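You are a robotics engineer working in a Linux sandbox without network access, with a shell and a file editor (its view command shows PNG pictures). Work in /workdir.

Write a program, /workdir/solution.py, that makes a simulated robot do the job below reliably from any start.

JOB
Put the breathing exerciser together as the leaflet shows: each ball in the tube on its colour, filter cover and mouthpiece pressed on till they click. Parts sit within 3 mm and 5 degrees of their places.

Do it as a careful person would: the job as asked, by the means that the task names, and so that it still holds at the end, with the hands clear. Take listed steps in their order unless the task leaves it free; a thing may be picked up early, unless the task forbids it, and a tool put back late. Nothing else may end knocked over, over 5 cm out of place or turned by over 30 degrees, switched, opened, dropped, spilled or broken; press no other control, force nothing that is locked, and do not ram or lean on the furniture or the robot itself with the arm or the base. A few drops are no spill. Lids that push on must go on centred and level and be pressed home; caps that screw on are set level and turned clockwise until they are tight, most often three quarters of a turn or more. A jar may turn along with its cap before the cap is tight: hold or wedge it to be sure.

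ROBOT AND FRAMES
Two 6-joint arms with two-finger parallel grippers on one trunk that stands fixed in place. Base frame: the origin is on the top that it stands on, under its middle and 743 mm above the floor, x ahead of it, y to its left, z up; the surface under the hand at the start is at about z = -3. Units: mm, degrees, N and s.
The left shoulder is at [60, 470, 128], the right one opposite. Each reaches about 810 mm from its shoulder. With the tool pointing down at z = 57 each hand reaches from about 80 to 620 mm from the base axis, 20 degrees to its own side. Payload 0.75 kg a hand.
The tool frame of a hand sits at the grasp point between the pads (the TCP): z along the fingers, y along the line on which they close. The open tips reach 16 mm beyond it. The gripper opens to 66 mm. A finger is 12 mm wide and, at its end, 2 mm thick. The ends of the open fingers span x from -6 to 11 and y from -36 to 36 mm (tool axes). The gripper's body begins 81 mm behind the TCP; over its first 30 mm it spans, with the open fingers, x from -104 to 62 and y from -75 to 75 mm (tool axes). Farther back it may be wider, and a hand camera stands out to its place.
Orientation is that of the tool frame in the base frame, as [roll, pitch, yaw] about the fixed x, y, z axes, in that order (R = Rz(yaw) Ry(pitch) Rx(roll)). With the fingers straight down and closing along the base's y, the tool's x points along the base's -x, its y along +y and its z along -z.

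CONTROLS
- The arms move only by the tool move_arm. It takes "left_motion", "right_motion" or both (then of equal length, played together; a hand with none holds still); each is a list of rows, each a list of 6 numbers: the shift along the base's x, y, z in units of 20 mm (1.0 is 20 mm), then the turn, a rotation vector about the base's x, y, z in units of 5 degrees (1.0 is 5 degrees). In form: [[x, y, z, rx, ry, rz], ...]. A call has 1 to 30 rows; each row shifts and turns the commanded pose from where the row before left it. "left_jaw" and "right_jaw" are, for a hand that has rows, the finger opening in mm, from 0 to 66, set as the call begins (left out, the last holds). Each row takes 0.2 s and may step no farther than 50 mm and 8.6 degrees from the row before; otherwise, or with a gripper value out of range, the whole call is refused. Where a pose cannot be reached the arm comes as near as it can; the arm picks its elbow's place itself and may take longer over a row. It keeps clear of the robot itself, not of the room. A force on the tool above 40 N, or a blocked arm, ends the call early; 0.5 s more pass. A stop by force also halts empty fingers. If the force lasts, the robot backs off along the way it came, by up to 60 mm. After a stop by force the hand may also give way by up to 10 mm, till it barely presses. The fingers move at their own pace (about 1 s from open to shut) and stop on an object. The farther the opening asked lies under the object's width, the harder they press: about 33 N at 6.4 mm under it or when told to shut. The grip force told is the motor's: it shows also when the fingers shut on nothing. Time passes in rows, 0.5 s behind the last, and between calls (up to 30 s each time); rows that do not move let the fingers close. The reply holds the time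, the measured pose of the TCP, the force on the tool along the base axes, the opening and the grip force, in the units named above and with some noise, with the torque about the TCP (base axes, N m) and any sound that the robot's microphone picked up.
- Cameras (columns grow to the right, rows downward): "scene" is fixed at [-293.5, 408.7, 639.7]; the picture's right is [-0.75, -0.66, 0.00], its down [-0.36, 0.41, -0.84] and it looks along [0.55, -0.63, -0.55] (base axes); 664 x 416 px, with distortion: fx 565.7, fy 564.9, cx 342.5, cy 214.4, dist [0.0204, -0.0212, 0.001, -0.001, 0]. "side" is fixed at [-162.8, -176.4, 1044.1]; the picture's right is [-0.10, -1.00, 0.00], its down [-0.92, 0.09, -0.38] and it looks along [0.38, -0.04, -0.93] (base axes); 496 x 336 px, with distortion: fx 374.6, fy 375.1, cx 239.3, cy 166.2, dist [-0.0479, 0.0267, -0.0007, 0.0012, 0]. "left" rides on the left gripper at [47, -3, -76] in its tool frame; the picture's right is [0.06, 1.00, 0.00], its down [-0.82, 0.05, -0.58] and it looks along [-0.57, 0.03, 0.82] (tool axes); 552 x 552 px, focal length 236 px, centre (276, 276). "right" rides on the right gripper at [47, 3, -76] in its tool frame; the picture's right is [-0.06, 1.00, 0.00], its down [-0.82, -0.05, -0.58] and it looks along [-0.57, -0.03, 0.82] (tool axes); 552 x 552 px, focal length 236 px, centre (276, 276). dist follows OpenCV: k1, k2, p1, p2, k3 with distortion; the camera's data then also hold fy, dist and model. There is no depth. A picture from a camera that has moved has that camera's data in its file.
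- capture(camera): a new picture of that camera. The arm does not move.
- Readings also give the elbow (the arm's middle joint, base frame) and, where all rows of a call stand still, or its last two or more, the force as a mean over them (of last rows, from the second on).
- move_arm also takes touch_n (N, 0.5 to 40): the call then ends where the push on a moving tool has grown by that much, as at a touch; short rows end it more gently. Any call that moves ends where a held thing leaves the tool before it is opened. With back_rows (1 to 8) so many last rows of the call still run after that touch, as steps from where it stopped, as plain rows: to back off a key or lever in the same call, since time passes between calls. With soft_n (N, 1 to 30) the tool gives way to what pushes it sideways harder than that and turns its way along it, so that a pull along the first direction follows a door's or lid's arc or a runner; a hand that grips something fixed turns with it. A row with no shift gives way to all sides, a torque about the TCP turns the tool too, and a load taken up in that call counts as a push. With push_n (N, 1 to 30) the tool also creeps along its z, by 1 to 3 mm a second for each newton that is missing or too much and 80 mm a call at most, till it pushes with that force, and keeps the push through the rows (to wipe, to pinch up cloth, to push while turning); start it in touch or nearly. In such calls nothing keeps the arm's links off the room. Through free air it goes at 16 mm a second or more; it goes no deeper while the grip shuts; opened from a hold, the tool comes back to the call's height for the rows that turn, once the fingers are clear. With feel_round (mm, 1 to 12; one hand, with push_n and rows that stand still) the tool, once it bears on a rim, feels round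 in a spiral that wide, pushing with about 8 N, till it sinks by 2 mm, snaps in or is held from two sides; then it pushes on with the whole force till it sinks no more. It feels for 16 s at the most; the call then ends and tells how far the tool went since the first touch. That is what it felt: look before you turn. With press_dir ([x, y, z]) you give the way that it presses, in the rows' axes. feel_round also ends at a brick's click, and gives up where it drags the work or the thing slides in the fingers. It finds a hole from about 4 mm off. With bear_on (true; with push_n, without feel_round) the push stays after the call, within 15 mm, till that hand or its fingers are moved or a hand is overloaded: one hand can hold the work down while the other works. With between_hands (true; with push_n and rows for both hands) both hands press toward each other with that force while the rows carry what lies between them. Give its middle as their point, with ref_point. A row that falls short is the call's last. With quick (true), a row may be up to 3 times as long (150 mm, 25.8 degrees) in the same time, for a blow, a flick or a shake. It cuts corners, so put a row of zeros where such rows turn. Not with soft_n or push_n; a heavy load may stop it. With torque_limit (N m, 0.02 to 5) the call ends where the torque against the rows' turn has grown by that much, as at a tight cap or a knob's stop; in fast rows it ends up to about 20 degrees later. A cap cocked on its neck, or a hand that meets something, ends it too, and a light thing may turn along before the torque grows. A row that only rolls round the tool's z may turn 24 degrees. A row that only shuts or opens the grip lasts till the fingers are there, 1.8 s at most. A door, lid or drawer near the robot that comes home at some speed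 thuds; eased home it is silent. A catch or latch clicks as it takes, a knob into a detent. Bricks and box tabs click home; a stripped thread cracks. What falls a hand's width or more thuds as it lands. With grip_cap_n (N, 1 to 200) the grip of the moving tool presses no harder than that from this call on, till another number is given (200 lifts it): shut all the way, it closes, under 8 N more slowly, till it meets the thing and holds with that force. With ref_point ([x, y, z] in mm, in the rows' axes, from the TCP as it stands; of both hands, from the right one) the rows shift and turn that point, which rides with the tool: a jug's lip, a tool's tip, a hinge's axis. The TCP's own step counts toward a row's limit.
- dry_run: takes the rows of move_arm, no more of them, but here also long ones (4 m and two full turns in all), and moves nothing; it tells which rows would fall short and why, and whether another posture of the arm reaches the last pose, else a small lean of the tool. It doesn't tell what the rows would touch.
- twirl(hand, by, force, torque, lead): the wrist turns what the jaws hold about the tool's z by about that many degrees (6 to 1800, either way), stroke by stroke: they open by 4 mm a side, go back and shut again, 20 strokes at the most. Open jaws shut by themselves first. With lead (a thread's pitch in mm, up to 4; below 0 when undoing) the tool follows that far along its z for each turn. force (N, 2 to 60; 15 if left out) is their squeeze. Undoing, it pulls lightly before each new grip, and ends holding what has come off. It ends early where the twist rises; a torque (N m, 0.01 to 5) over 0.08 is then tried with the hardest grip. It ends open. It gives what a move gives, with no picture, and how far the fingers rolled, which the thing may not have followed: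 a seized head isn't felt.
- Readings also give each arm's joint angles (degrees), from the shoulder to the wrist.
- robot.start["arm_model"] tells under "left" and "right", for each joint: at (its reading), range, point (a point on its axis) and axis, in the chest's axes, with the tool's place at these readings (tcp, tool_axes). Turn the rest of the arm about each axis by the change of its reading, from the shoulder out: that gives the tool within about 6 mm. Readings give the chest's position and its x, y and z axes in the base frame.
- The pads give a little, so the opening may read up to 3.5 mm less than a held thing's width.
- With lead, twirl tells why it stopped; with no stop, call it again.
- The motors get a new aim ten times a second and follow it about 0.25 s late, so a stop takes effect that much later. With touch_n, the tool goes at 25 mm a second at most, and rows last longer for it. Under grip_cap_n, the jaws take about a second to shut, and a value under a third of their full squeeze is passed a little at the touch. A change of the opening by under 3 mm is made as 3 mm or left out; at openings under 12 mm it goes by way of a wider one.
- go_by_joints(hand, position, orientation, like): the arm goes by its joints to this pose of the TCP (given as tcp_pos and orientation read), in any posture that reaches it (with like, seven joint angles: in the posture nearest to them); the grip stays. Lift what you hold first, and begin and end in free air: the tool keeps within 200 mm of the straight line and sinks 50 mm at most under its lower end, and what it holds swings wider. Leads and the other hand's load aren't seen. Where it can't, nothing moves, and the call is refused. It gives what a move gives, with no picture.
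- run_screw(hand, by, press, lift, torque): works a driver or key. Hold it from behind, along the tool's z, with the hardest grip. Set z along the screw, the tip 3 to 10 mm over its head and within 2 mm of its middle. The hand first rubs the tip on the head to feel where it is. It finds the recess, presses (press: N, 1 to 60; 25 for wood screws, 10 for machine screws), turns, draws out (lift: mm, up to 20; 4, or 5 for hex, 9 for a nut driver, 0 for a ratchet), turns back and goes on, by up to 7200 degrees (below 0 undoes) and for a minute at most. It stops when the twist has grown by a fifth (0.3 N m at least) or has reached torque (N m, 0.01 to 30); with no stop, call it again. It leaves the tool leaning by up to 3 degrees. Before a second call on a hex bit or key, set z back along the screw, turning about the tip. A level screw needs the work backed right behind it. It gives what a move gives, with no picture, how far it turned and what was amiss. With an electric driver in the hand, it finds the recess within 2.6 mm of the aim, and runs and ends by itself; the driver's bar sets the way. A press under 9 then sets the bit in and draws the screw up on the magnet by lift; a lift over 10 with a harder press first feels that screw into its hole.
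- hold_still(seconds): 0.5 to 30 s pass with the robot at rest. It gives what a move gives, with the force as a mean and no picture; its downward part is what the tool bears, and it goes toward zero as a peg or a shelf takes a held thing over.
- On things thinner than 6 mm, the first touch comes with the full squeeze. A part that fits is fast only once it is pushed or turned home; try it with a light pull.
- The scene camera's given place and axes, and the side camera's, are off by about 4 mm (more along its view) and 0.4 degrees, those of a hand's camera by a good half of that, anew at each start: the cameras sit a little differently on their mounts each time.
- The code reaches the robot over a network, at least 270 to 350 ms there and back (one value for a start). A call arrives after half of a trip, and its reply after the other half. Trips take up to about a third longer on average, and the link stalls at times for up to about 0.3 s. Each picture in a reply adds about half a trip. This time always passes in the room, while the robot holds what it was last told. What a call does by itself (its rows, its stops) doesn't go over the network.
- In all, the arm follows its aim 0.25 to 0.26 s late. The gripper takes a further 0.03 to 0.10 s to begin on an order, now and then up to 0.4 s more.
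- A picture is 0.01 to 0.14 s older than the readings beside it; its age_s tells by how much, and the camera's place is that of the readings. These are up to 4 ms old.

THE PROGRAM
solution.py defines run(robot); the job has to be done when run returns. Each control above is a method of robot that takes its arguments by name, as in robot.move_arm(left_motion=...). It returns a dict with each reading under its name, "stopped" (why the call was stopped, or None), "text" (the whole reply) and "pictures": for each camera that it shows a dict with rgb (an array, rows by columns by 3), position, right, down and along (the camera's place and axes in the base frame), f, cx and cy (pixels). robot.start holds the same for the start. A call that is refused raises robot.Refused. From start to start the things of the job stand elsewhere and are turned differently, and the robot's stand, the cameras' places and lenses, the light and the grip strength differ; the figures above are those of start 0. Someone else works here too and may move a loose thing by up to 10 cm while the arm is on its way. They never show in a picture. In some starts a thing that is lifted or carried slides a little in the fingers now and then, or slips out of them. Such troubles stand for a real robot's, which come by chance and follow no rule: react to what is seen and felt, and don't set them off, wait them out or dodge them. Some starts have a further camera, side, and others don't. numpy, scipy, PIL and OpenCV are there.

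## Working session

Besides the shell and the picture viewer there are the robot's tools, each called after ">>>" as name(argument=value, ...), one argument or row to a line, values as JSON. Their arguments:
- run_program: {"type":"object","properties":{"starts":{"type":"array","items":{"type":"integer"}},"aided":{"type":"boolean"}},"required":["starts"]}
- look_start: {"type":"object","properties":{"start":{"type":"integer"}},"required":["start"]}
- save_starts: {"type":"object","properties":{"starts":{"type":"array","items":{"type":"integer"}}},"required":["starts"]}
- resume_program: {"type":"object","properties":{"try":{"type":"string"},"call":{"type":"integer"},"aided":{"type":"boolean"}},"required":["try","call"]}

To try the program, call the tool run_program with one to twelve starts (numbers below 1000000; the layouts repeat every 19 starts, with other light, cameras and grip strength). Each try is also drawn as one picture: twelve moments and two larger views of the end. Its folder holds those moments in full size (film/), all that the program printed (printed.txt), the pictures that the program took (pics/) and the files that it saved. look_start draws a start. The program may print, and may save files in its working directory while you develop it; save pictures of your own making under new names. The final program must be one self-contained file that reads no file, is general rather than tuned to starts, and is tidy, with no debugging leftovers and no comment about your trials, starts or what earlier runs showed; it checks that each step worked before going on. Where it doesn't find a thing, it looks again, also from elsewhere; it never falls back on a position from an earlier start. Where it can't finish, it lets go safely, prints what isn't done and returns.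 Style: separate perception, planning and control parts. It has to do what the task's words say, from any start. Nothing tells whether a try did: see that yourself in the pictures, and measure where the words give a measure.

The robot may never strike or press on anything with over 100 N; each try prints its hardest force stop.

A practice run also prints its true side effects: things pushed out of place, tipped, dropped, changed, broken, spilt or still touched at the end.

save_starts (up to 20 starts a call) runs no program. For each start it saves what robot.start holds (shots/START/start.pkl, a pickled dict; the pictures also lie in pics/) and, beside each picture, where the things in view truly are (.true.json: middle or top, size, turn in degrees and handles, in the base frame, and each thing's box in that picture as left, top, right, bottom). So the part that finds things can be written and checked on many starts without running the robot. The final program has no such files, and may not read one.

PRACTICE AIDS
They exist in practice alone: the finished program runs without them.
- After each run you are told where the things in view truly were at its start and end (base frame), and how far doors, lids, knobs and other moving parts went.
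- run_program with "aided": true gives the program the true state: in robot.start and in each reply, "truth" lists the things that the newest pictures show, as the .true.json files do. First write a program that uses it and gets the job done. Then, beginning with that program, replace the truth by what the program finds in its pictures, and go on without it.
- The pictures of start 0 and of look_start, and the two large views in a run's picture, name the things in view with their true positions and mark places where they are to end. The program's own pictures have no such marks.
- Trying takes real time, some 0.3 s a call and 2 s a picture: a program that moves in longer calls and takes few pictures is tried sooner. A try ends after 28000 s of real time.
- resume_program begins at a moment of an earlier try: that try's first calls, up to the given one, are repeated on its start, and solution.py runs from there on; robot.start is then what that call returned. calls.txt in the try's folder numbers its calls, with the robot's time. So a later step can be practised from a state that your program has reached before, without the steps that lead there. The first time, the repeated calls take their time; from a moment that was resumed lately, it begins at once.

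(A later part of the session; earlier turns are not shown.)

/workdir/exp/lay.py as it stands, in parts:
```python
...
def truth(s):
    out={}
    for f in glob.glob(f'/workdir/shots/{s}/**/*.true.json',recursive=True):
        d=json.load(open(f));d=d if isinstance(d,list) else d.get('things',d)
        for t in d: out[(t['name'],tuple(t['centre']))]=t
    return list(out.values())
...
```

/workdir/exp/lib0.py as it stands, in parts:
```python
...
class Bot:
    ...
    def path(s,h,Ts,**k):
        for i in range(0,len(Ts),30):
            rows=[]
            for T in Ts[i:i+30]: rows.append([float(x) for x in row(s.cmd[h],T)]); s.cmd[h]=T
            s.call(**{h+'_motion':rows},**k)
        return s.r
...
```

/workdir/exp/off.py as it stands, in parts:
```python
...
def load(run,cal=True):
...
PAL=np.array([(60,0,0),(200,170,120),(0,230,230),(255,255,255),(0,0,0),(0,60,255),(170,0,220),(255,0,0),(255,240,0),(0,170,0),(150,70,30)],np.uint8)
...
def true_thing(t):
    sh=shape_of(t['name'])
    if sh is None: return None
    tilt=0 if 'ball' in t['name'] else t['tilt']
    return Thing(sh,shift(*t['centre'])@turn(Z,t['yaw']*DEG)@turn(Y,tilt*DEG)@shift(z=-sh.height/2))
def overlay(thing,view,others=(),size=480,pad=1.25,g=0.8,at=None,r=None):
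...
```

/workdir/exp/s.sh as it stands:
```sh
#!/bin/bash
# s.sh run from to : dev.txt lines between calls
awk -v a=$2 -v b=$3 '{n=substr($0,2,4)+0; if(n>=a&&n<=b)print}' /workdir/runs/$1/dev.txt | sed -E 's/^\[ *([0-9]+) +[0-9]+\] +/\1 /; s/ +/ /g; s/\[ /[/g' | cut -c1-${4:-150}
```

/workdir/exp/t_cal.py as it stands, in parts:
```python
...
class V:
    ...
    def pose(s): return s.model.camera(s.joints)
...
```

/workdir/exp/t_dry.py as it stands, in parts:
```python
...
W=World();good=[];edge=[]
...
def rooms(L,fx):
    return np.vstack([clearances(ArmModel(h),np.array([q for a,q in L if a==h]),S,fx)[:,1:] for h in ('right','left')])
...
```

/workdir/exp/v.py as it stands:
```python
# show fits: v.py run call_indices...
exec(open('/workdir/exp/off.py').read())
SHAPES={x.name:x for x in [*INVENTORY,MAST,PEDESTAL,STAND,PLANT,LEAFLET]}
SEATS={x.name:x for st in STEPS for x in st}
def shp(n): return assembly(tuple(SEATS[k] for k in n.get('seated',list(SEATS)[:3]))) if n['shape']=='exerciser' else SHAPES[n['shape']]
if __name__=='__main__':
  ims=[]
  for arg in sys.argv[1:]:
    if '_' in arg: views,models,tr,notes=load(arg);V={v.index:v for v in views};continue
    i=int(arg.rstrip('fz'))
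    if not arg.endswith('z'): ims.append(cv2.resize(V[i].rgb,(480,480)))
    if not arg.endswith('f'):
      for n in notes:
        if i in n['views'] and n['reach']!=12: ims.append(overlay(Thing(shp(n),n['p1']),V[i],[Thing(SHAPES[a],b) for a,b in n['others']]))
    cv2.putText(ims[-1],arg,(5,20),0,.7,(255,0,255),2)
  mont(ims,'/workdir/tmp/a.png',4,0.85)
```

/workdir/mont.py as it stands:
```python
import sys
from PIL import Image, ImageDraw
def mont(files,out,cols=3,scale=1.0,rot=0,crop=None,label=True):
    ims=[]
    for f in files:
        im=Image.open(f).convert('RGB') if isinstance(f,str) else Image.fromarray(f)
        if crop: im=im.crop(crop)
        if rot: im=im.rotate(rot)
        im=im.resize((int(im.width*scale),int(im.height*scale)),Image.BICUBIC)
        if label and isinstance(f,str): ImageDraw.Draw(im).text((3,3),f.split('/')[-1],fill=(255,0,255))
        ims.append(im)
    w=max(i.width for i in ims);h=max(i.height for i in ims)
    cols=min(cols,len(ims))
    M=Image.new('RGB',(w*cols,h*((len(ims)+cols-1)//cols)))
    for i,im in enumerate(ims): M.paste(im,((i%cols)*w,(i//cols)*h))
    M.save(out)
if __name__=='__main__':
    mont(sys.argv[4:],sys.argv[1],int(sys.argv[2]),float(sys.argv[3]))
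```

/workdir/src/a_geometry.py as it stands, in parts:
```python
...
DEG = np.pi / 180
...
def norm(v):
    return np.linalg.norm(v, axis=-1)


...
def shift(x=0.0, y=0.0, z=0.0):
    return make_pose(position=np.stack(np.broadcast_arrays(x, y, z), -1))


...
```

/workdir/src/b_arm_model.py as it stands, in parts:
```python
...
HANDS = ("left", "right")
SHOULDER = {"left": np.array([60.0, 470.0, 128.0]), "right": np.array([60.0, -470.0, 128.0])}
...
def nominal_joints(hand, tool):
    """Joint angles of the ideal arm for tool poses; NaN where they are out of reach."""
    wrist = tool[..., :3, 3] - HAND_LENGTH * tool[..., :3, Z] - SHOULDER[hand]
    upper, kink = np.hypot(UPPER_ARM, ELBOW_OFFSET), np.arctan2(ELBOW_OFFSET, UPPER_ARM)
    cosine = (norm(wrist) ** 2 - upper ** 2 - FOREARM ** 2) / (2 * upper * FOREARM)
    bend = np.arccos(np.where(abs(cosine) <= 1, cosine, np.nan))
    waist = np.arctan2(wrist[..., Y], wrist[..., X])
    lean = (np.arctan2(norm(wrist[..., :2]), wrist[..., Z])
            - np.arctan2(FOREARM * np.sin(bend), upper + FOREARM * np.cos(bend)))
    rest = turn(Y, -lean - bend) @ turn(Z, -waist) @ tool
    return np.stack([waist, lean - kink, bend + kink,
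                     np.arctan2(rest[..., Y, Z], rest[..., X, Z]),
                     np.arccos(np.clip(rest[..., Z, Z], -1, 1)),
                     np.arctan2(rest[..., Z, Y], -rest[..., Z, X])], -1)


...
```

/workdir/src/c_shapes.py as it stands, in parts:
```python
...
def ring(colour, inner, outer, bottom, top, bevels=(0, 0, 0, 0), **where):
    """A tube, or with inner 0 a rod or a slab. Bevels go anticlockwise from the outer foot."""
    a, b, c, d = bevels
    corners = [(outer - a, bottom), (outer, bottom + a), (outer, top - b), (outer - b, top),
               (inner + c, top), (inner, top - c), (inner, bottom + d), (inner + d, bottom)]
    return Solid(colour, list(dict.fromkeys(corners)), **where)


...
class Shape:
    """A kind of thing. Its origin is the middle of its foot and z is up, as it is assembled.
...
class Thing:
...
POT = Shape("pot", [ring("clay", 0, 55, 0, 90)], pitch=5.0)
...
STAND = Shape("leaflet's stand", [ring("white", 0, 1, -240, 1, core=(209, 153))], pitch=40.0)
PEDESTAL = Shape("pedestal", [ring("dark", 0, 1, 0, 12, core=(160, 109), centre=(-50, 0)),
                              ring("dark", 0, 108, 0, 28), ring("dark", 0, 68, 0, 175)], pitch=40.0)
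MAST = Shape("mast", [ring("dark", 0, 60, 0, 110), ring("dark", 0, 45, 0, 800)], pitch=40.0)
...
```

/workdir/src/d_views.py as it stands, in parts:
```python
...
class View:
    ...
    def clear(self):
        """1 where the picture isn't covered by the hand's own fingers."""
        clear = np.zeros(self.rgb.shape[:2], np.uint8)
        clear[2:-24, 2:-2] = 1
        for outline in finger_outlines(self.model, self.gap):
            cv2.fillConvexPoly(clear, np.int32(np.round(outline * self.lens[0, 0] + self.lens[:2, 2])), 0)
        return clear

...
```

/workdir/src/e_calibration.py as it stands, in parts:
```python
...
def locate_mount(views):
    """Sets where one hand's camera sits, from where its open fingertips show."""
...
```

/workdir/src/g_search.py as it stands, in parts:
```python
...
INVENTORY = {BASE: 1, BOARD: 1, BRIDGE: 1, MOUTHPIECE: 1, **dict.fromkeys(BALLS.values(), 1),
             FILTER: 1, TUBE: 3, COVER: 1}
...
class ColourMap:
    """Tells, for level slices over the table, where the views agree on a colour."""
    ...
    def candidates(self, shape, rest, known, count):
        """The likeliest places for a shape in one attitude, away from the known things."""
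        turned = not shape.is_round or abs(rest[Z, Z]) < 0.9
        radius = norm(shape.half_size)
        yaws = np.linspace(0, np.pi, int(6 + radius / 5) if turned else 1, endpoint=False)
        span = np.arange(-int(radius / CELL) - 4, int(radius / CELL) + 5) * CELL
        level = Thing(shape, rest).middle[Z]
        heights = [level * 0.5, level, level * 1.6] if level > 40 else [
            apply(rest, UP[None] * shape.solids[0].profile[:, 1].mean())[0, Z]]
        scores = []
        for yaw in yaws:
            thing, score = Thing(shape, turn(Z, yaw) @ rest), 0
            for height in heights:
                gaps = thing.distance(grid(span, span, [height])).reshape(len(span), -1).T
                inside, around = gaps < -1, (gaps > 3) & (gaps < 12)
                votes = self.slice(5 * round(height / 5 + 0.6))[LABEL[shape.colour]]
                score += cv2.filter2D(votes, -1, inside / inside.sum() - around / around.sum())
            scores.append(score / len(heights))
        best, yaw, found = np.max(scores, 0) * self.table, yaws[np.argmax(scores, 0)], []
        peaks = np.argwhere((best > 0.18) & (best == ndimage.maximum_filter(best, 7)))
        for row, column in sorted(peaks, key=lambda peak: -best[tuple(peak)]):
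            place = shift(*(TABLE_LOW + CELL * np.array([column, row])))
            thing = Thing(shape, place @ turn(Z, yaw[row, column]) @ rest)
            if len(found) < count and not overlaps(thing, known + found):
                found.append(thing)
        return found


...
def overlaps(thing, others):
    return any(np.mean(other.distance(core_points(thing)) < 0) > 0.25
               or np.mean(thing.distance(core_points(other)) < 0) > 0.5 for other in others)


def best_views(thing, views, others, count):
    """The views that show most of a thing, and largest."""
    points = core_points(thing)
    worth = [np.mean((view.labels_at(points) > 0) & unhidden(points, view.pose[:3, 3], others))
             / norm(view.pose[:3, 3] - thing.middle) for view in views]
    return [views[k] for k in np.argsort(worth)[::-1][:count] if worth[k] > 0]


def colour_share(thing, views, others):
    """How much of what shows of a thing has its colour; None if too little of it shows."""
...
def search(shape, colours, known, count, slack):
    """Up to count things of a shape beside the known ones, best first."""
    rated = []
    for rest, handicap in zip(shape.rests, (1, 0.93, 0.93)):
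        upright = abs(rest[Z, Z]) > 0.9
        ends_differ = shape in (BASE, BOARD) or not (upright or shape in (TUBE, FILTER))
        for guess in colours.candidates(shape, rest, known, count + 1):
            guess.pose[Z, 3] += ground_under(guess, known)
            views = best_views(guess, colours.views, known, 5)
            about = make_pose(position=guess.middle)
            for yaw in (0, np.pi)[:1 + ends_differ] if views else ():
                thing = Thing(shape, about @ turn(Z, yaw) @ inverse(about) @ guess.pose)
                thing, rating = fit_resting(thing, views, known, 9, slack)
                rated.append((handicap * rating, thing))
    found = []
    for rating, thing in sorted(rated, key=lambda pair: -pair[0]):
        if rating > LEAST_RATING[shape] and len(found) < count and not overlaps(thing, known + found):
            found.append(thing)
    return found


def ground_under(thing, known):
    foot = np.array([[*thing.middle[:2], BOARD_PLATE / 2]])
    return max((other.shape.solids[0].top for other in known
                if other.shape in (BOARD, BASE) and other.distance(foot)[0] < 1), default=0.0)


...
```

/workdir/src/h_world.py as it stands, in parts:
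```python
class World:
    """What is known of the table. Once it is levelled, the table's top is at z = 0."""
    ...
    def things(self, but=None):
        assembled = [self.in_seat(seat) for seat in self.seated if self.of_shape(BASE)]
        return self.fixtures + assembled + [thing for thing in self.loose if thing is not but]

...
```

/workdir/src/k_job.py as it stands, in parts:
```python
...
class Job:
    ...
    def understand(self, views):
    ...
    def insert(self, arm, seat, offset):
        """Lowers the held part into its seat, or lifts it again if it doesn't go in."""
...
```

```bash
cd /workdir && cat > exp/t_dry2.py <<'E'
__name__='x'
exec(open('/workdir/exp/t_dry.py').read())
re_=rooms(edge,W.fixtures);edge=[e for e,r in zip(edge,re_) if r[0]>39];rg=rooms(good,W.fixtures);good=[e for e,r in zip(good,rg) if r[0]>0][::5]
edge.append(('right',DEG*np.array([43.4, -20.9, 155.2, 32.9, 33.8, 107.1])))
res=[]
for c,r,h,R,H in itertools.product((100,108,115),(30,60,100),(85,95),(80,88),(195,)):
    P=Shape("pedestal", [ring("dark", 0, 1, 0, 12, core=(160, 109), centre=(-50, 0)),ring("dark", 0, r, 0, h,core=(c-r,c-r)), ring("dark", 0, R, 0, H)], pitch=40.0)
    fx=[Thing(P, shift(*SHOULDER[hand][:2])) for hand in HANDS]
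    e,g=rooms(edge,fx).min(1),rooms(good,fx).min(1)
    res.append(((g<0).sum()+2*np.maximum(e,0).sum(),c,r,h,R,H,(e>0).sum(),np.sort(e)[-4:],(g<0).sum()))
for x in sorted(res,key=lambda x:x[0])[:8]: print(*x)
E
python exp/t_dry2.py; python - <<'E'
import sys;sys.path.insert(0,'/workdir/exp')
from lay import truth
print([(t['name'],t['centre']) for t in truth(6) if t['name']=='filter'])
E
```

```text
243.0 115 100 95 80 195 0 [-3.19 -2.91 -2.9  -2.17] 243
255.73468214830478 115 100 85 80 195 11 [1.25 1.49 3.49 4.39] 225
260.976814873608 108 60 95 80 195 4 [1.89 2.09 3.42 4.09] 238
270.0 115 60 95 80 195 0 [-4.79 -4.5  -3.58 -2.91] 270
277.7598511050471 115 60 85 80 195 10 [1.07 1.25 3.49 4.39] 250
278.976814873608 108 30 95 80 195 4 [1.89 2.09 3.42 4.09] 256
279.0 115 30 95 80 195 0 [-4.79 -4.5  -3.58 -2.91] 279
281.171603312957 108 60 85 80 195 14 [3.42 3.49 4.39 5.21] 229
[('filter', [192.0, -403.0, 8.0])]
```

```bash
cd /workdir && python - <<'E'
import re
def sub(f,a,b):
    s=open(f).read();assert s.count(a)==1,(f,a,s.count(a));open(f,'w').write(s.replace(a,b))
sub('src/c_shapes.py','''PEDESTAL = Shape("pedestal", [ring("dark", 0, 1, 0, 12, core=(160, 109), centre=(-50, 0)),
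                              ring("dark", 0, 108, 0, 28), ring("dark", 0, 68, 0, 175)], pitch=40.0)''','''# An arm's foot, with the berth that the robot gives it.
PEDESTAL = Shape("pedestal", [ring("dark", 0, 1, 0, 12, core=(160, 109), centre=(-50, 0)),
                              ring("dark", 0, 117, 0, 93), ring("dark", 0, 80, 0, 195)], pitch=40.0)''')
sub('src/b_arm_model.py','np.where(abs(cosine) <= 1, cosine, np.nan)','np.where(abs(cosine) < 1.02, cosine.clip(-1, 1), np.nan)')
E
cat > exp/ed.py <<'E'
def sub(f,a,b):
    f='/workdir/src/'+[x for x in __import__('os').listdir('/workdir/src') if x.startswith(f+'_')][0]
    s=open(f).read();assert s.count(a)==1,(f,a,s.count(a));open(f,'w').write(s.replace(a,b))
E
(python exp/t_plan.py 0 3 5 6 7 > tmp/p1.txt &  python exp/t_plan.py 8 10 15 17 > tmp/p2.txt; wait); cat tmp/p1.txt tmp/p2.txt; cat exp/t_world.py; sed -n 1,97p src/d_views.py
```

```text
0 32s tubeR0.5(20,20) tubeR0.6(20,20) tubeR4.8(20,70)> tubeR0.5(10,10) ballR1.5(0,0) ballR1.6(0,0) ballR2.7(30,0) idgeR1.1(0,0) lterR1.7(10,10) overR1.8(20,20) ieceR3.4(23,70)
3 16s tubeL0.5(20,20) tubeR0.7(20,20) tubeL1.5(20,20) ballR1.8(10,0) ballL2.2(0,30) ballL2.5(0,30) idgeR0.9(0,0) lterR1.6(10,10) overR1.8(20,20) ieceR6.5(20,80)
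5 19s tubeL0.2(0,0) tubeL0.3(0,0) tubeL0.5(0,0) ballL1.6(0,0) ballL1.6(0,0) ballL1.6(0,0) idgeR1.5(20,20) lterR1.6(20,20) overR1.6(20,20) ieceR4.4(33,60)
6 26s tubeL0.6(20,20) tubeL0.9(30,30) tubeL3.4(20,70)> tubeR0.7(20,20) ballL2.1(0,20) ballL2.2(0,30) ballL2.2(0,30) idgeR1.2(20,20) lterR2.8(10,10)> lterL1.6(20,20) overR2.5(0,0)> overL1.6(20,20) ieceR3.8(53,40)> ieceL1.1(20,20)
7 18s tubeR0.3(10,10) tubeL0.6(10,10) tubeL0.8(10,10) ballL1.9(0,10) ballR2.0(10,0) ballL2.0(0,10) idgeR1.2(10,10) lterR1.6(10,10) overR2.0(10,10) ieceR3.2(53,40)
8 22s tubeL0.3(10,10) tubeR0.4(10,10) tubeL4.7(50,40) ballR1.5(0,0) ballL1.7(0,10) ballL2.0(0,20) idgeR2.8(30,30) lterR3.6(0,0) overR3.4(10,10) ieceR4.6(3,3)> ieceL2.8(43,50)
10 26s tubeL0.3(10,10) tubeL0.7(20,20) tubeL4.0(10,80)> tubeR0.4(0,0) ballL1.6(0,10) ballR1.7(10,0) ballL2.2(0,30) idgeR1.2(10,10) lterR1.5(10,10) overR1.7(20,20) ieceR3.0(43,50)
15 13s tubeL0.3(10,10) tubeL0.4(10,10) tubeL0.9(20,20) ballR1.5(0,0) ballR1.8(10,0) ballL1.9(0,10) idgeR0.9(0,0) lterR1.5(10,10) overR2.0(20,20) ieceR4.8(33,60)
17 19s tubeR0.2(0,0) tubeR0.2(0,0) tubeR1.2(30,30) ballR1.5(0,0) ballR1.6(0,0) ballL2.5(10,30) idgeR0.8(0,0) lterR1.5(10,10) overR1.9(20,20) ieceR3.2(43,50)
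exec(open('/workdir/exp/off.py').read())
for s in map(int,sys.argv[1:]):
    views,models,tr,pts=load(f'007_start{s}',False);t0=time.time()
    locate_mount(views[:11]);locate_mount(views[11:22])
    j=Job.__new__(Job);j.models=models;j.world=World();j.understand(views);w=j.world
    TT=[x for x in map(true_thing,tr) if x];A=[];B=[];N=[]
    for x in w.loose:
        c=[y.middle for y in TT if y.shape is x.shape]
        if c: A.append(x.middle);B.append(min(c,key=lambda m:norm(m-x.middle)));N.append(x.shape.name)
    A=np.array(A);B=np.array(B);R=Rotation.align_vectors(B-B.mean(0),A-A.mean(0))[0];e=R.apply(A-A.mean(0))-B+B.mean(0)
    print(s,len(w.loose),len(w.fixtures),f'{time.time()-t0:.0f}s rot',R.as_rotvec()/DEG,'rms',e.std(0),'worst',N[norm(e).argmax()],e[norm(e).argmax()],'low',np.array([x.lowest for x in w.loose]).round(1),[k.name for k,n in INVENTORY.items() if len(w.of_shape(k))<n],flush=True)
    pickle.dump(({h:(m.nominal_mount,m.errors) for h,m in models.items()},[(x.shape.name,x.pose) for x in w.loose],[(x.shape.name,x.pose) for x in w.fixtures]),open(f'/workdir/tmp/world{s}.pkl','wb'))
# ======================================================================================
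# Perception: pictures
# ======================================================================================

# Corners of the finger on the tool's +y side, with the gripper shut.
FINGER = np.vstack([grid((-1.5, 9), (0, 1), (16,)), grid((-24, 22), (4, 26), (-34,)),
                    grid((-26, 29), (4, 27), (-46,)), grid((-21, 24), (5, 27), (-72,))])
# The outline of that finger's end, as its camera sees it.
FINGERTIP = np.array([(12.7, 9.33, -4), (8.83, 0, 16), (-1.44, 0, 16), (-7.8, 1.5, -4)])
# For each colour, the middle and spread of: log(red / green), log(blue / green) and
# log(green / the table's green).
COLOURS = {
    "wood": ((0.18, -0.31, -0.1), (0.06, 0.1, 0.35)),
    "clear": ((-0.1, -0.03, -0.3), (0.1, 0.11, 0.25)),
    "white": ((0.03, -0.07, 0.05), (0.04, 0.06, 0.28)),
    "dark": ((0.05, -0.05, -1.25), (0.09, 0.11, 0.3)),
    "blue": ((-0.45, 0.29, -0.4), (0.12, 0.09, 0.4)),
    "purple": ((0.41, 0.59, -0.9), (0.13, 0.2, 0.45)),
    "red": ((1.05, -0.12, -1.0), (0.25, 0.12, 0.45)),
    "yellow": ((0.2, -1.17, -0.1), (0.1, 0.25, 0.4)),
    "green": ((-0.52, -0.58, -0.5), (0.2, 0.2, 0.5)),
    "clay": ((0.7, -0.55, -1.2), (0.12, 0.15, 0.4)),
}
LABEL = {colour: k + 1 for k, colour in enumerate(COLOURS)}


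class View:
    """A picture from a hand's camera, with the joint readings at which it was taken."""

    def __init__(self, picture, model, gap):
        self.rgb, self.model, self.gap = np.ascontiguousarray(picture["rgb"]), model, gap
        self.lens = np.array([[picture["f"], 0, picture["cx"] - 0.5],
                              [0, picture["f"], picture["cy"] - 0.5], [0, 0, 1]])
        self.joints = nominal_joints(model.hand, picture_pose(picture) @ inverse(model.nominal_mount))
        self.locate()

    def locate(self):
        self.pose = self.model.camera(self.joints)

    def pixels(self, local):
        """Where points that are given in the camera's own frame show."""
        return local[..., :2] / np.maximum(local[..., Z:], 1) * self.lens[0, 0] + self.lens[:2, 2]

    def project(self, points):
        return self.pixels(apply(inverse(self.pose), points))

    @cached_property
    def clear(self):
        """1 where the picture isn't covered by the hand's own fingers."""
        clear = np.zeros(self.rgb.shape[:2], np.uint8)
        clear[2:-24, 2:-2] = 1
        for outline in finger_outlines(self.model, self.gap):
            cv2.fillConvexPoly(clear, np.int32(np.round(outline * self.lens[0, 0] + self.lens[:2, 2])), 0)
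        return clear

    @cached_property
    def labels(self):
        """The label of each pixel's colour, judged against the table's; 0 on fingers and glare."""
        red, green, blue = cv2.split(np.log(cv2.GaussianBlur(self.rgb + np.float32(4), (0, 0), 0.6)))
        tones, table = np.array([red - green, blue - green, green]), [*COLOURS["wood"][0][:2], 0]
        wood = (abs(tones[0] - table[0]) < 0.1) & (abs(tones[1] - table[1]) < 0.13) & (self.clear > 0)
        if wood.any():
            tones -= (np.median(tones[:, wood], 1) - table)[:, None, None]
        misfit = [(((tones - middle[:, None, None]) / spread[:, None, None]) ** 2).sum(0)
                  + 2 * np.log(spread).sum() for middle, spread in np.float32([*COLOURS.values()])]
        labels = (np.argmin(misfit, 0) + 1).astype(np.uint8) * self.clear
        return labels * ~((labels == LABEL["white"]) & (self.rgb[..., 0] > 243))

    def blank_out(self, thing):
        """Marks what a thing covers of the picture as hidden."""
        outline = cv2.convexHull(np.int32(self.project(apply(thing.pose, thing.shape.edges[:, 0]))))
        for layer in (self.labels, self.clear):
            cv2.fillConvexPoly(layer, outline, 0)
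            cv2.polylines(layer, [outline], True, 0, 5)

    def labels_at(self, points):
        local = apply(inverse(self.pose), points)
        return sample(self.labels, self.pixels(local)[None], cv2.INTER_NEAREST)[0] * (local[:, Z] > 1)


def finger_outlines(model, gap):
    """What each finger covers of its hand's picture, at a focal length of 1."""
    for side in (-1, 1):
        corners = apply(inverse(model.mount), (FINGER + [0, gap / 2, 0]) * [1, side, 1])
        yield cv2.convexHull(np.float32(corners[:, :2] / np.maximum(corners[:, Z:], 1)))


def picture_pose(picture):
    axes = np.array([picture["right"], picture["down"], picture["along"]]).T
    return make_pose(Rotation.from_matrix(axes).as_matrix(), picture["position"])


def sample(image, pixels, blend=cv2.INTER_LINEAR):
    """The image at pixel positions (n, m, 2); zero outside it."""
    return cv2.remap(image, pixels.astype(np.float32), None, blend)
```

```bash
cd /workdir && cat > exp/t_ball.py <<'E'
exec(open('/workdir/exp/off.py').read())
ims=[]
for run in ('012_start3','012_start6'):
    views,models,tr,_=load(run);views=views[:22]
    T={t['name']:t for t in tr};z0=T['exerciser base']['foot_top_z'][0]
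    b=true_thing(T['green ball']);b.pose=shift(z=-z0)@b.pose;print(b.middle,[(k,t['centre']) for k,t in T.items() if 'pot' in k or 'plant' in k or 'leaf' in k])
    C=ColourMap(views)
    print([c.middle for c in C.candidates(b.shape,np.eye(4),[],8)],'pot',[c.middle for c in C.candidates(POT,np.eye(4),[],2)])
    for v in best_views(b,views,[],2):
        ims.append(overlay(b,v,r=70));rgb=v.rgb;v.labels;v.rgb=PAL[v.labels];ims.append(overlay(b,v,r=70));v.rgb=rgb
mont(ims,'tmp/a.png',4,0.6)
E
python exp/t_ball.py
```

```text
[382. 236.  18.] [('exerciser leaflet', [570.0, -73.0, 131.0]), ('pot of basil', [581.0, 466.0, 123.0])]
[array([381., 240.,  10.]), array([ 252., -141.,   10.]), array([ 240., -171.,   10.]), array([ 237., -144.,   10.])] pot [array([564., 465.,  45.])]
[414. 166.  18.] [('exerciser leaflet', [634.0, -42.0, 129.0]), ('pot of basil', [714.0, 493.0, 121.0])]
[array([417., 165.,  10.]), array([435.,  24.,  10.]), array([456.,   9.,  10.])] pot [array([699., 483.,  45.])]
```

View /workdir/tmp/a.png

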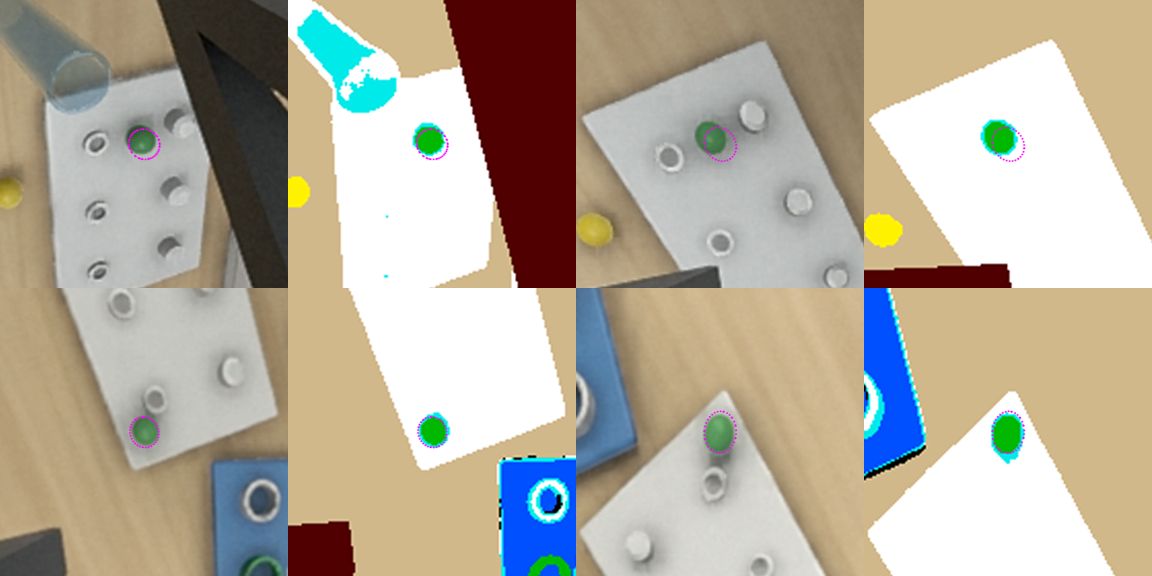

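```bash
cd /workdir && python - <<'E'
exec(open('exp/ed.py').read())
sub('g','''            if len(found) < count and not overlaps(thing, known + found):
                found.append(thing)
        return found
''','''            thing.pose[Z, 3] += ground_under(thing, known)
            if len(found) < count and not overlaps(thing, known + found):
                found.append(thing)
        return found
''')
sub('g','''            guess.pose[Z, 3] += ground_under(guess, known)
''','')
E
cat > exp/t_rate.py <<'E'
exec(open('/workdir/exp/off.py').read())
out=[]
_fr=fit_resting;LOG=[]
def fit_resting(thing,views,others,reach,slack=1.0):
    t,r=_fr(thing,views,others,reach,slack);c=colour_share(t,views,others) or 0
    LOG.append((t,r,c,len(views)));return t,r
for run in sys.argv[2:]:
    views,models,tr,pts=load(run,False);views=views[:22]
    locate_mount(views[:11]);locate_mount(views[11:22])
    j=Job.__new__(Job);j.models=models;j.world=World();j.understand(views);w=j.world
    pickle.dump(({h:(m.nominal_mount,m.errors) for h,m in models.items()},[(x.shape.name,x.pose) for x in w.loose],[(x.shape.name,x.pose) for x in w.fixtures]),open(f'/workdir/tmp/world_{run}.pkl','wb'))
    TT=[x for x in map(true_thing,tr) if x]
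    miss=[y.shape.name for y in TT if not any(x.shape is y.shape and norm((x.middle-y.middle)[:2])<20 for x in w.loose)]
    for x in w.loose:
        o=w.things(but=x);fit_resting(x,best_views(x,views,o,5),o,6);out.append((run,True,x.shape.name,*LOG[-1][1:],x.middle))
    LOG.clear();C=ColourMap(views)
    for sh in INVENTORY: search(sh,C,w.things(),1,1.5)
    for t,r,c,n in LOG:
        if not overlaps(t,w.things()): out.append((run,False,t.shape.name,r,c,n,t.middle))
    print(run,'missed',miss,flush=True)
pickle.dump(out,open(sys.argv[1],'wb'))
E
ls runs | tr '\n' ' '; (python exp/t_rate.py tmp/r1.pkl 011_start0 011_start1 012_start2 012_start3 012_start4 007_start8 > tmp/p1.txt & python exp/t_rate.py tmp/r2.pkl 012_start5 012_start6 012_start7 007_start9 007_start10 007_start11 > tmp/p2.txt; wait); cat tmp/p1.txt tmp/p2.txt
cat > exp/t_rate2.py <<'E'
import pickle,numpy as np
np.set_printoptions(precision=2,suppress=True,linewidth=200)
O=pickle.load(open('tmp/r1.pkl','rb'))+pickle.load(open('tmp/r2.pkl','rb'))
for n in sorted({o[2] for o in O}):
    T=sorted([o for o in O if o[2]==n and o[1]],key=lambda o:o[3]);F=sorted([o for o in O if o[2]==n and not o[1]],key=lambda o:-o[3])
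    print(n,'true',[f'{o[3]:.2f}/c{o[4]:.2f}' for o in T[:3]],'false',[f'{o[3]:.2f}/c{o[4]:.2f}/n{o[5]}{o[6].round()}' for o in F[:3]])
E
python exp/t_rate2.py
```

```text
002_start0 003_start1 003_start10 003_start11 003_start13 003_start2 003_start8 004_start1 005_start18 006_start18 007_start0 007_start1 007_start10 007_start11 007_start2 007_start3 007_start4 007_start5 007_start6 007_start7 007_start8 007_start9 008_start1 008_start4 009_start1 009_start2 010_start1 010_start2 011_start0 011_start1 012_start2 012_start3 012_start4 012_start5 012_start6 012_start7 013_start5 011_start0 missed []
011_start1 missed []
012_start2 missed []
012_start3 missed []
012_start4 missed []
007_start8 missed []
012_start5 missed []
012_start6 missed []
012_start7 missed []
007_start9 missed []
007_start10 missed []
007_start11 missed []
base true ['0.49/c0.72', '0.50/c0.67', '0.51/c0.69'] false ['0.35/c0.89/n5[276. -34.  24.]', '0.30/c0.91/n5[ 285. -100.   23.]', '0.26/c0.85/n5[275. -34.  25.]']
bridge true ['0.79/c0.99', '0.85/c1.00', '0.86/c1.00'] false ['0.44/c0.85/n5[ 259. -137.   21.]', '0.33/c0.89/n5[ 353. -107.   24.]', '0.33/c0.88/n5[ 253. -207.   21.]']
drying board true ['0.63/c1.00', '0.63/c1.00', '0.65/c1.00'] false ['0.13/c0.53/n5[ 756. -622.   13.]', '0.13/c0.28/n5[ 202. -783.   11.]', '0.12/c0.55/n5[   1. -184.   11.]']
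filter true ['0.63/c0.74', '0.72/c0.85', '0.83/c0.92'] false ['0.53/c0.89/n4[ 697. -468.    9.]', '0.49/c0.99/n5[783. 182.  11.]', '0.46/c0.96/n5[698. 177.  10.]']
filter cover true ['0.59/c0.96', '0.61/c0.94', '0.61/c0.96'] false ['0.42/c1.00/n1[ 58. 672.  19.]', '0.35/c1.00/n1[ 52. 674.  20.]', '0.25/c0.83/n5[502.  52.  18.]']
green ball true ['0.82/c0.96', '0.85/c0.98', '0.87/c1.00'] false ['0.25/c0.50/n4[538. 579.   7.]', '0.07/c0.19/n5[272. 618.   9.]', '0.00/c0.00/n3[453. 713.  12.]']
mouthpiece true ['0.66/c1.00', '0.71/c1.00', '0.73/c1.00'] false ['0.10/c0.38/n5[ 432. -215.   25.]', '0.08/c0.31/n5[ 586. -342.   23.]', '0.05/c0.23/n5[ 278. -189.   24.]']
red ball true ['0.64/c0.91', '0.70/c0.99', '0.74/c0.93'] false ['0.08/c0.17/n5[270.  18.  21.]', '0.08/c0.21/n5[294. -42.  21.]', '0.01/c0.05/n5[ 172. -304.   21.]']
tube true ['0.33/c0.55', '0.36/c0.59', '0.36/c0.67'] false ['0.35/c0.72/n3[ -53. -365.   14.]', '0.23/c0.75/n5[164. 547.  49.]', '0.17/c0.60/n5[160. 547.  48.]']
yellow ball true ['0.66/c0.99', '0.67/c0.99', '0.69/c0.99'] false ['0.10/c0.24/n5[232. -95.  21.]', '0.07/c0.21/n5[292. -41.  22.]']
```

```bash
cd /workdir && grep -n -E "PICK filter |SETB" runs/012_start2/dev.txt | head -4 | cut -c1-150; a=$(grep -m1 "PICK filter " runs/012_start2/dev.txt | cut -c2-4); exp/s.sh 012_start2 $a $((a+42)) 130; sed -n 160,197p src/c_shapes.py; sed -n 213,251p src/c_shapes.py
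```

```text
175:[257   406] PICK filter right cost 1.8 [ 538.1 -310.    11.8] -> [385.  -70.4  23. ] tilt 10 10 held [ 7.3  0.  32.2]
192:[280   437] SETBACK the filter slipped out
231:[338   544] PICK filter right cost 4.5 [ 570.2 -752.6   10.6] -> [384.9 -70.5  24.1] tilt 40 50 held [19.4  0.  25.2]
235:[341   554] SETBACK the filter isn't where it was
257 fit exerciser [310.8 -95.8 61. ] d [0.3 0.3 0.8] [-0.2 0.1 0.1] 0.67
257 fit bridge [279.6 -94.8 111.5] d [-0.1 -0.2 -0.5] [0.8 -1.3 -0. ] 0.73
257 HOME bridge True
257 PICK filter right cost 1.8 [538.1 -310. 11.8] -> [385. -70.4 23. ] tilt 10 10 held [7.3 0. 32.2]
258 travel right [529. -310.1 91.8] err [1.2 -1.7 -0.1 0.1 0. -0.3] 0.0s
259 gap 39 38.8 0.0
260 fit filter [537.4 -311.6 11.9] d [-0.7 -1.6 0.1] [-0. -0.2 0.1] 0.92
262 fit filter [537.3 -311.5 11.8] d [-0.1 0.1 -0. ] [-0. -0.2 -4.1] 0.89
266 home_in 4 [0.3 -0.2 -0.5 0. 0. -0.1]
267 gap 15 22.4 32.5
269 fit filter held [539.5 -310.7 40.8] d [0.6 0. 0.4] [-0.3 -1.8 -0.1] 0.95
270 travel right [383.4 -70.1 77.5] err [0.4 -0.3 -1.8 -0.1 0.2 -0.2] 0.1s
271 fit filter held [385.4 -70.5 55. ] d [0.1 -0. 0.1] [-0.1 -0.3 -0.1] 0.92
271 fit exerciser [309. -96.4 60.3] d [-1.8 -0.6 -0.7] [-0.1 0.1 -0.1] 0.92
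273 fit filter held [384.1 -72.1 45.2] d [0.1 -0. 0.2] [-0.1 0.1 -0.1] 0.86
276 home_in 3 [-0.3 -0.2 -0.2 -0.5 0.2 -0.1]
277 sink/press 0 [384.5 -70.6 24.4] F [-3.5 -2.5 -0.4] gap 22.4
278 sink/press 0 [383.1 -70.5 22.6] F [-0.8 0.2 1. ] gap 22.4
279 sink/press 0 [382.2 -71.7 20.7] F [1.5 3.3 10.3] gap 19.6
280 TEXT ['stopped in row 1 (right hand): the held thing left the tool; the commanded pose is now the measured one']
280 SETBACK the filter slipped out
281 travel right [380.6 -71. 140. ] err [1.7 3. 9.4 1. -0.7 -0.1] 0.0s
282 gap 66 65.9 0.0
283 travel right [343.6 -104.4 207.6] err [2. 3.2 8.3 -1.6 -0.4 0.1] 0.0s
285 travel right [194.7 -253.4 361.5] err [1.1 4.4 4.1 -0.9 -0.2 0.2] 0.0s
287 travel right [473. -255.6 198.1] err [2.7 0.7 10.3 -0.9 0.2 -0.2] 0.0s
289 travel right [180.4 -96.7 281.5] err [0.8 1.8 4.6 -1.7 -0.8 0.6] 0.0s
291 travel right [335.3 -247.6 347.1] err [2. 3. 9.5 -0.8 -0.5 -0.7] 0.0s
292 fit mouthpiece [604.9 -330.3 13.6] d [-0.1 0.5 0.1] [-0. -0. -0.] 0.82
292 fit filter [51.6 -13.3 11.9] d [-8.4 7.7 -0.1] [0. -0. 0.1] 0.33
292 fit filter [56.8 -24.1 12.4] d [-3.2 -0.1 0.6] [0. -0. 3.4] 0.46
292 refresh 1.7s base[310.4 -95.3 12.7]t0 drying board[459. 183.3 11.8]t1 mouthpiece[604.9 -330.3 13.6]t93 filter cover[390.8 -271
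293 travel right [260. -470. 300.] err [-0.4 4.3 -0.8 -0. 0.8 0.7] 0.0s
294 travel left [260. 470. 300.] err [1.2 0.5 -0.2 -0. 0.1 0. ] 0.0s
296 travel left [250. 400. 170.] err [1.1 1.2 1.6 -0.2 -0.3 -0.3] 0.0s
298 travel left [330. 540. 300.] err [3.1 -1.5 0.3 0.3 0.1 -0.1] 0.0s
    def rest(self):
        """The nearest of the attitudes in which its shape can rest."""
        return max(self.shape.rests, key=lambda rest: -abs(np.arccos(0.999 * rest[Z, Z])
                                                           - np.arccos(0.999 * self.pose[Z, Z])))

    @property
    def lowest(self):
        return apply(self.pose, self.shape.edges[:, 0])[:, Z].min()

    def distance(self, points):
        return self.shape.distance(apply(inverse(self.pose), points))


PLATE, COLLAR_DEPTH, COVER_SHOULDER, BOARD_PLATE = 12.0, 10.0, 28.0, 8.0
TUBE_SOCKETS = {"red": (-75.0, 8.0), "yellow": (-30.0, 8.0), "green": (15.0, 8.0)}
FILTER_SOCKET = (78.0, 8.0)

BASE = Shape("base",
             [slab("blue", 220, 90, 0, PLATE, 3)]
             + [ring(colour, 14.4, 18, PLATE, 26, centre=at) for colour, at in TUBE_SOCKETS.items()]
             + [ring("white", 12.5, 16, PLATE, 23.7, centre=FILTER_SOCKET)], pitch=2.5)
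TUBE = Shape("tube", [ring("clear", 11.5, 13.7, 0, 100)], tilts=(0, 90), pitch=2.0)
BALLS = {colour: Shape(colour + " ball",
                       [Solid(colour, [(10 * np.sin(a).round(6), 10 - 10 * np.cos(a))
                                       for a in np.linspace(0, np.pi, 17)])], pitch=2.0)
         for colour in TUBE_SOCKETS}
BRIDGE = Shape("bridge",
               [slab("blue", 132, 38, COLLAR_DEPTH, 22, 3)]
               + [ring("blue", 14.5, 18, 0, COLLAR_DEPTH, centre=(x, 0)) for x in (-45, 0, 45)],
               tilts=(0, 90, 180), pitch=2.0)
FILTER = Shape("filter", [ring("dark", 0, 11.8, 0, 24)], tilts=(0, 90))
COVER = Shape("filter cover",
              [Solid("white", [(20, 0), (20, 26.75), (18.75, COVER_SHOULDER), (5, COVER_SHOULDER),
                               (5, 25), (16.5, 25), (16.5, 0)]),
               ring("white", 4.8, 7.8, COVER_SHOULDER, 44, (0, 0.9, 0, 0))], tilts=(0, 90, 126))
MOUTHPIECE = Shape("mouthpiece", [ring("purple", 8, 14.5, 0, 6, (0, 0, 0, 1.4)),
                                  ring("purple", 8.3, 11.9, 6, 50)], tilts=(93, 0, 180))


@dataclass(eq=False)
class Seat:
    """A part's place on the base.

    The part engages over the last depth mm, and is let go drop mm above its place. One that
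    has to click on has a ledge for the fingertips to press on, that high above its foot.
    """

    name: str
    shape: Shape
    place: tuple
    depth: float
    drop: float = 0.0
    ledge: float = 0.0


# The leaflet's steps, in their order; within a step the order is free.
STEPS = [
    [Seat(f"tube on {colour}", TUBE, (*at, PLATE), 14) for colour, at in TUBE_SOCKETS.items()],
    [Seat(f"{colour} ball", BALLS[colour], (*at, PLATE), 0, drop=98)
     for colour, at in TUBE_SOCKETS.items()],
    [Seat("bridge", BRIDGE, (*TUBE_SOCKETS["yellow"], PLATE + TUBE.height - COLLAR_DEPTH),
          COLLAR_DEPTH)],
    [Seat("filter", FILTER, (*FILTER_SOCKET, PLATE), 14)],
    [Seat("filter cover", COVER, (*FILTER_SOCKET, PLATE), 24, ledge=COVER_SHOULDER)],
    [Seat("mouthpiece", MOUTHPIECE, (*FILTER_SOCKET, PLATE + COVER_SHOULDER), 16, ledge=6)],
]


@cache
def assembly(seats):
    """The shape of the base together with the parts in the given seats."""
    return Shape("exerciser", BASE.solids + [
        Solid(solid.colour, solid.profile + [0, seat.place[Z]],
              np.add(solid.centre, seat.place[:2]), solid.core)
        for seat in seats if not seat.drop for solid in seat.shape.solids], pitch=BASE.pitch)
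```

```bash
cd /workdir && for r in 011_start0 011_start1 012_start4 012_start7 012_start5; do a=$(grep -m1 "PUSH filter [TF]" runs/$r/dev.txt | cut -c2-4); echo $r; exp/s.sh $r $((a-12)) $a 100 | grep -E "sink|PUSH" | sed -E 's/sink.press 0 //; s/ gap//'; done; for r in runs/0{08,09,10}*; do a=$(grep -m1 "now the measured" $r/dev.txt | cut -c2-4); [ -n "$a" ] && echo $r && exp/s.sh $(basename $r) $a $((a+12)) 120 | grep -E "travel|TEXT"; done; python exp/v.py 012_start2 273 284f
```

```text
011_start0
412 sink/press 3.0 [83.3 -172. 24.9] F [-0.2 0.2 2.5] 22.2
413 sink/press 3.0 [83.1 -172.2 21.2] F [0.7 1. 1.8] 22.2
414 sink/press 3.0 [83.3 -172.6 17.5] F [-0.5 0.2 3. ] 22.2
415 sink/press 2.5 [83.2 -172.6 14.2] F [0.2 -0.1 2.4] 22.2
416 sink/press 1.5 [83.3 -172.7 11.8] F [0.5 0.7 3.9] 22.2
417 sink/press 1.5 [82.9 -172.1 11.4] F [-0.7 -1.1 9.3] 22.2
418 sink/press 1.5 [82.9 -172.1 11.4] F [-0.5 -1.5 16.4] 22.2
419 sink/press 1.5 [83.2 -171.6 11.3] F [-1.7 -4.3 22.7] 22.2
420 PUSH filter True short 1.2
011_start1
367 sink/press 3.0 [327.8 -77.3 25.1] F [-0.2 -0.5 0. ] 22.3
369 PUSH filter False short 35.4
012_start4
306 [389.6 -143.8 26.1] F [-1.3 -1.7 1.1] 22.4
307 [390.2 -143.5 26.4] F [-1.4 -1.8 1.1] 22.4
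308 [390.5 -144.3 24.4] F [-2.9 -2. 1. ] 22.4
309 [390.4 -144.8 22.9] F [-1.9 -1.4 0.9] 22.4
310 [390.3 -144.9 22.6] F [-1.4 -1.9 1.7] 22.4
311 [390.3 -143.7 21.3] F [0. 0.3 2.4] 22.4
312 [388.6 -143.4 18.4] F [0.5 0.2 0.5] 22.4
313 [389.3 -143.1 16.6] F [1.3 0.9 2.2] 22.4
314 [389. -143.4 13.9] F [1. 1.5 2.3] 22.4
315 [389.4 -143.2 11.3] F [0.8 1.2 2.5] 22.4
316 [389.4 -143.1 11.3] F [-1.5 -1.4 6.7] 22.4
317 [389.5 -143.1 11.2] F [-5.2 -4.2 13.2] 22.4
318 PUSH filter True short -0.4 [-0.2 0.8] 15
012_start7
296 [143.2 -63.3 27.6] F [0.2 0.9 1.3] 22.4
297 [143.2 -64.4 25.2] F [0.1 0.6 2.5] 22.4
298 [143.4 -64.5 23. ] F [-1. -1.1 1.9] 22.4
299 [144. -63.9 21.7] F [-0.6 0. 2. ] 22.4
300 [144.2 -63.5 18.8] F [-0.1 0.5 2.8] 22.4
301 [144. -63.5 16. ] F [0.6 1. 2.7] 22.4
302 [144.1 -63.9 12.7] F [-0.7 -2.1 2.7] 22.4
303 [144.1 -63.9 12.7] F [-1. -3.4 7.6] 22.4
304 PUSH filter True short -2.3 [2.1 0.3] 9
012_start5
344 [183.3 23.4 25.3] F [0.7 1.9 2.1] 22.5
345 [184.3 23.4 25.1] F [-0.9 -0.6 0.9] 22.5
346 [184.6 23. 23.9] F [1.4 0.1 2.3] 22.5
347 [184.7 22.9 22.3] F [0.4 -3.4 1.4] 22.5
348 [184.6 23.5 19.8] F [-0.6 -2.3 1.7] 22.5
349 [184. 24. 17.6] F [0.1 -1.9 1.3] 22.5
350 [184.4 24.5 14.5] F [0.2 -1.6 1.9] 22.5
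351 [184.5 25.1 12.2] F [0.5 0.8 1.8] 22.5
352 [184.4 24.6 10.9] F [-0.1 -5.3 4.1] 22.5
353 [184.4 24.8 10.9] F [-2.2 -4.2 7.9] 22.5
354 PUSH filter True short -4.1 [3.3 5.6] 11
runs/010_start1
363 TEXT ['stops so far: 1, the hardest at 46 N', 'stopped in row 1 (right hand): the force on the tool passed its limit
runs/010_start2
364 TEXT ['stops so far: 1, the hardest at 40 N', 'stopped in row 1 (right hand): the force on the tool passed its limit
```

View /workdir/tmp/a.png

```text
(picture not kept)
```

```bash
cd /workdir && grep -n "ground_under(thing, known)" src/g_search.py && grep -n "117" src/c_shapes.py; exp/s.sh 012_start2 293 420 120 | grep "travel right" | awk 'NR%3==0' | head -12; python - <<'E'
import pickle
L=pickle.load(open('runs/012_start2/log.pkl','rb'))
for i in range(277,283):
    n,k,r=L[i];print(i,[round(20*sum(x[j] for x in k['right_motion']),1) for j in range(3)],r['right_tcp_pos'],r['right_orientation'],r['right_wrist_force'],r['right_finger_gap'],r['t'],r.get('heard'))
E
```

```text
67:            thing.pose[Z, 3] += ground_under(thing, known)
136:def ground_under(thing, known):
210:                              ring("dark", 0, 117, 0, 93), ring("dark", 0, 80, 0, 195)], pitch=40.0)
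319 travel right [250. -400. 170.] err [0.2 1.7 6.5 -0. -1.4 -0. ] 0.0s
325 travel right [480. -330. 300.] err [1.9 3.6 9.6 -0.2 1.5 0.5] 0.0s
331 travel right [330. -150. 300.] err [1.3 -2.6 3.1 -0.4 0.2 0.8] 0.0s
337 travel right [220. -230. 180.] err [-0.6 2.1 4. -0.4 -0.9 0.4] 0.0s
344 travel right [514.8 -701. 272.6] err [3.3 3.4 9.4 -0.2 1.5 -0.5] 0.0s
350 travel right [375.1 -696.2 347.1] err [2.9 1.7 3.1 -0.2 1. 0.5] 0.0s
378 travel right [260. -470. 300.] err [0.2 0.3 0.4 -0.1 0. -0.1] 0.0s
384 travel right [480. -470. 300.] err [2. 0.3 6.7 0.6 -1.4 -0.4] 0.0s
390 travel right [320. -280. 400.] err [2.8 3.3 4.8 -0.4 -0.9 -1.2] 0.0s
396 travel right [240. -60. 170.] err [-0.8 -2.4 6.2 -0.9 0. -0.2] 0.0s
403 travel right [531.1 -722.9 140. ] err [2.6 -1.8 2.1 -0.7 0.1 0. ] 0.0s
409 travel right [371.4 -842.8 198.1] err [-0.3 0.7 9. 0.1 0.8 -0.1] 0.0s
277 [-0.9, -0.3, -4.3] [377.0, -77.3, 54.0] [-179.7, 12.9, 0.8] [-3.5, -2.5, -0.4] 22.4 433.8 None
278 [-2.2, -0.7, -2.9] [375.8, -77.2, 52.3] [-179.7, 13.2, 0.7] [-0.8, 0.2, 1.0] 22.4 434.8 None
279 [-0.0, -0.6, -2.4] [375.0, -78.2, 50.4] [-179.9, 13.4, 0.7] [1.5, 3.3, 10.3] 19.6 435.9 None
280 [-0.7, -0.9, -3.9] [374.8, -78.0, 50.5] [-179.8, 13.5, 0.8] [-4.8, -3.2, -0.5] 15.5 437.1 None
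281 [0.7, -0.6, 108.1] [376.6, -76.2, 146.7] [-178.8, 12.7, 1.8] [1.0, 0.8, -2.6] 15.5 439.1 None
282 [0.0, 0.0, 0.0] [377.7, -75.7, 149.8] [-178.4, 12.1, 1.9] [5.5, 6.7, 1.3] 65.9 440.7 None
```

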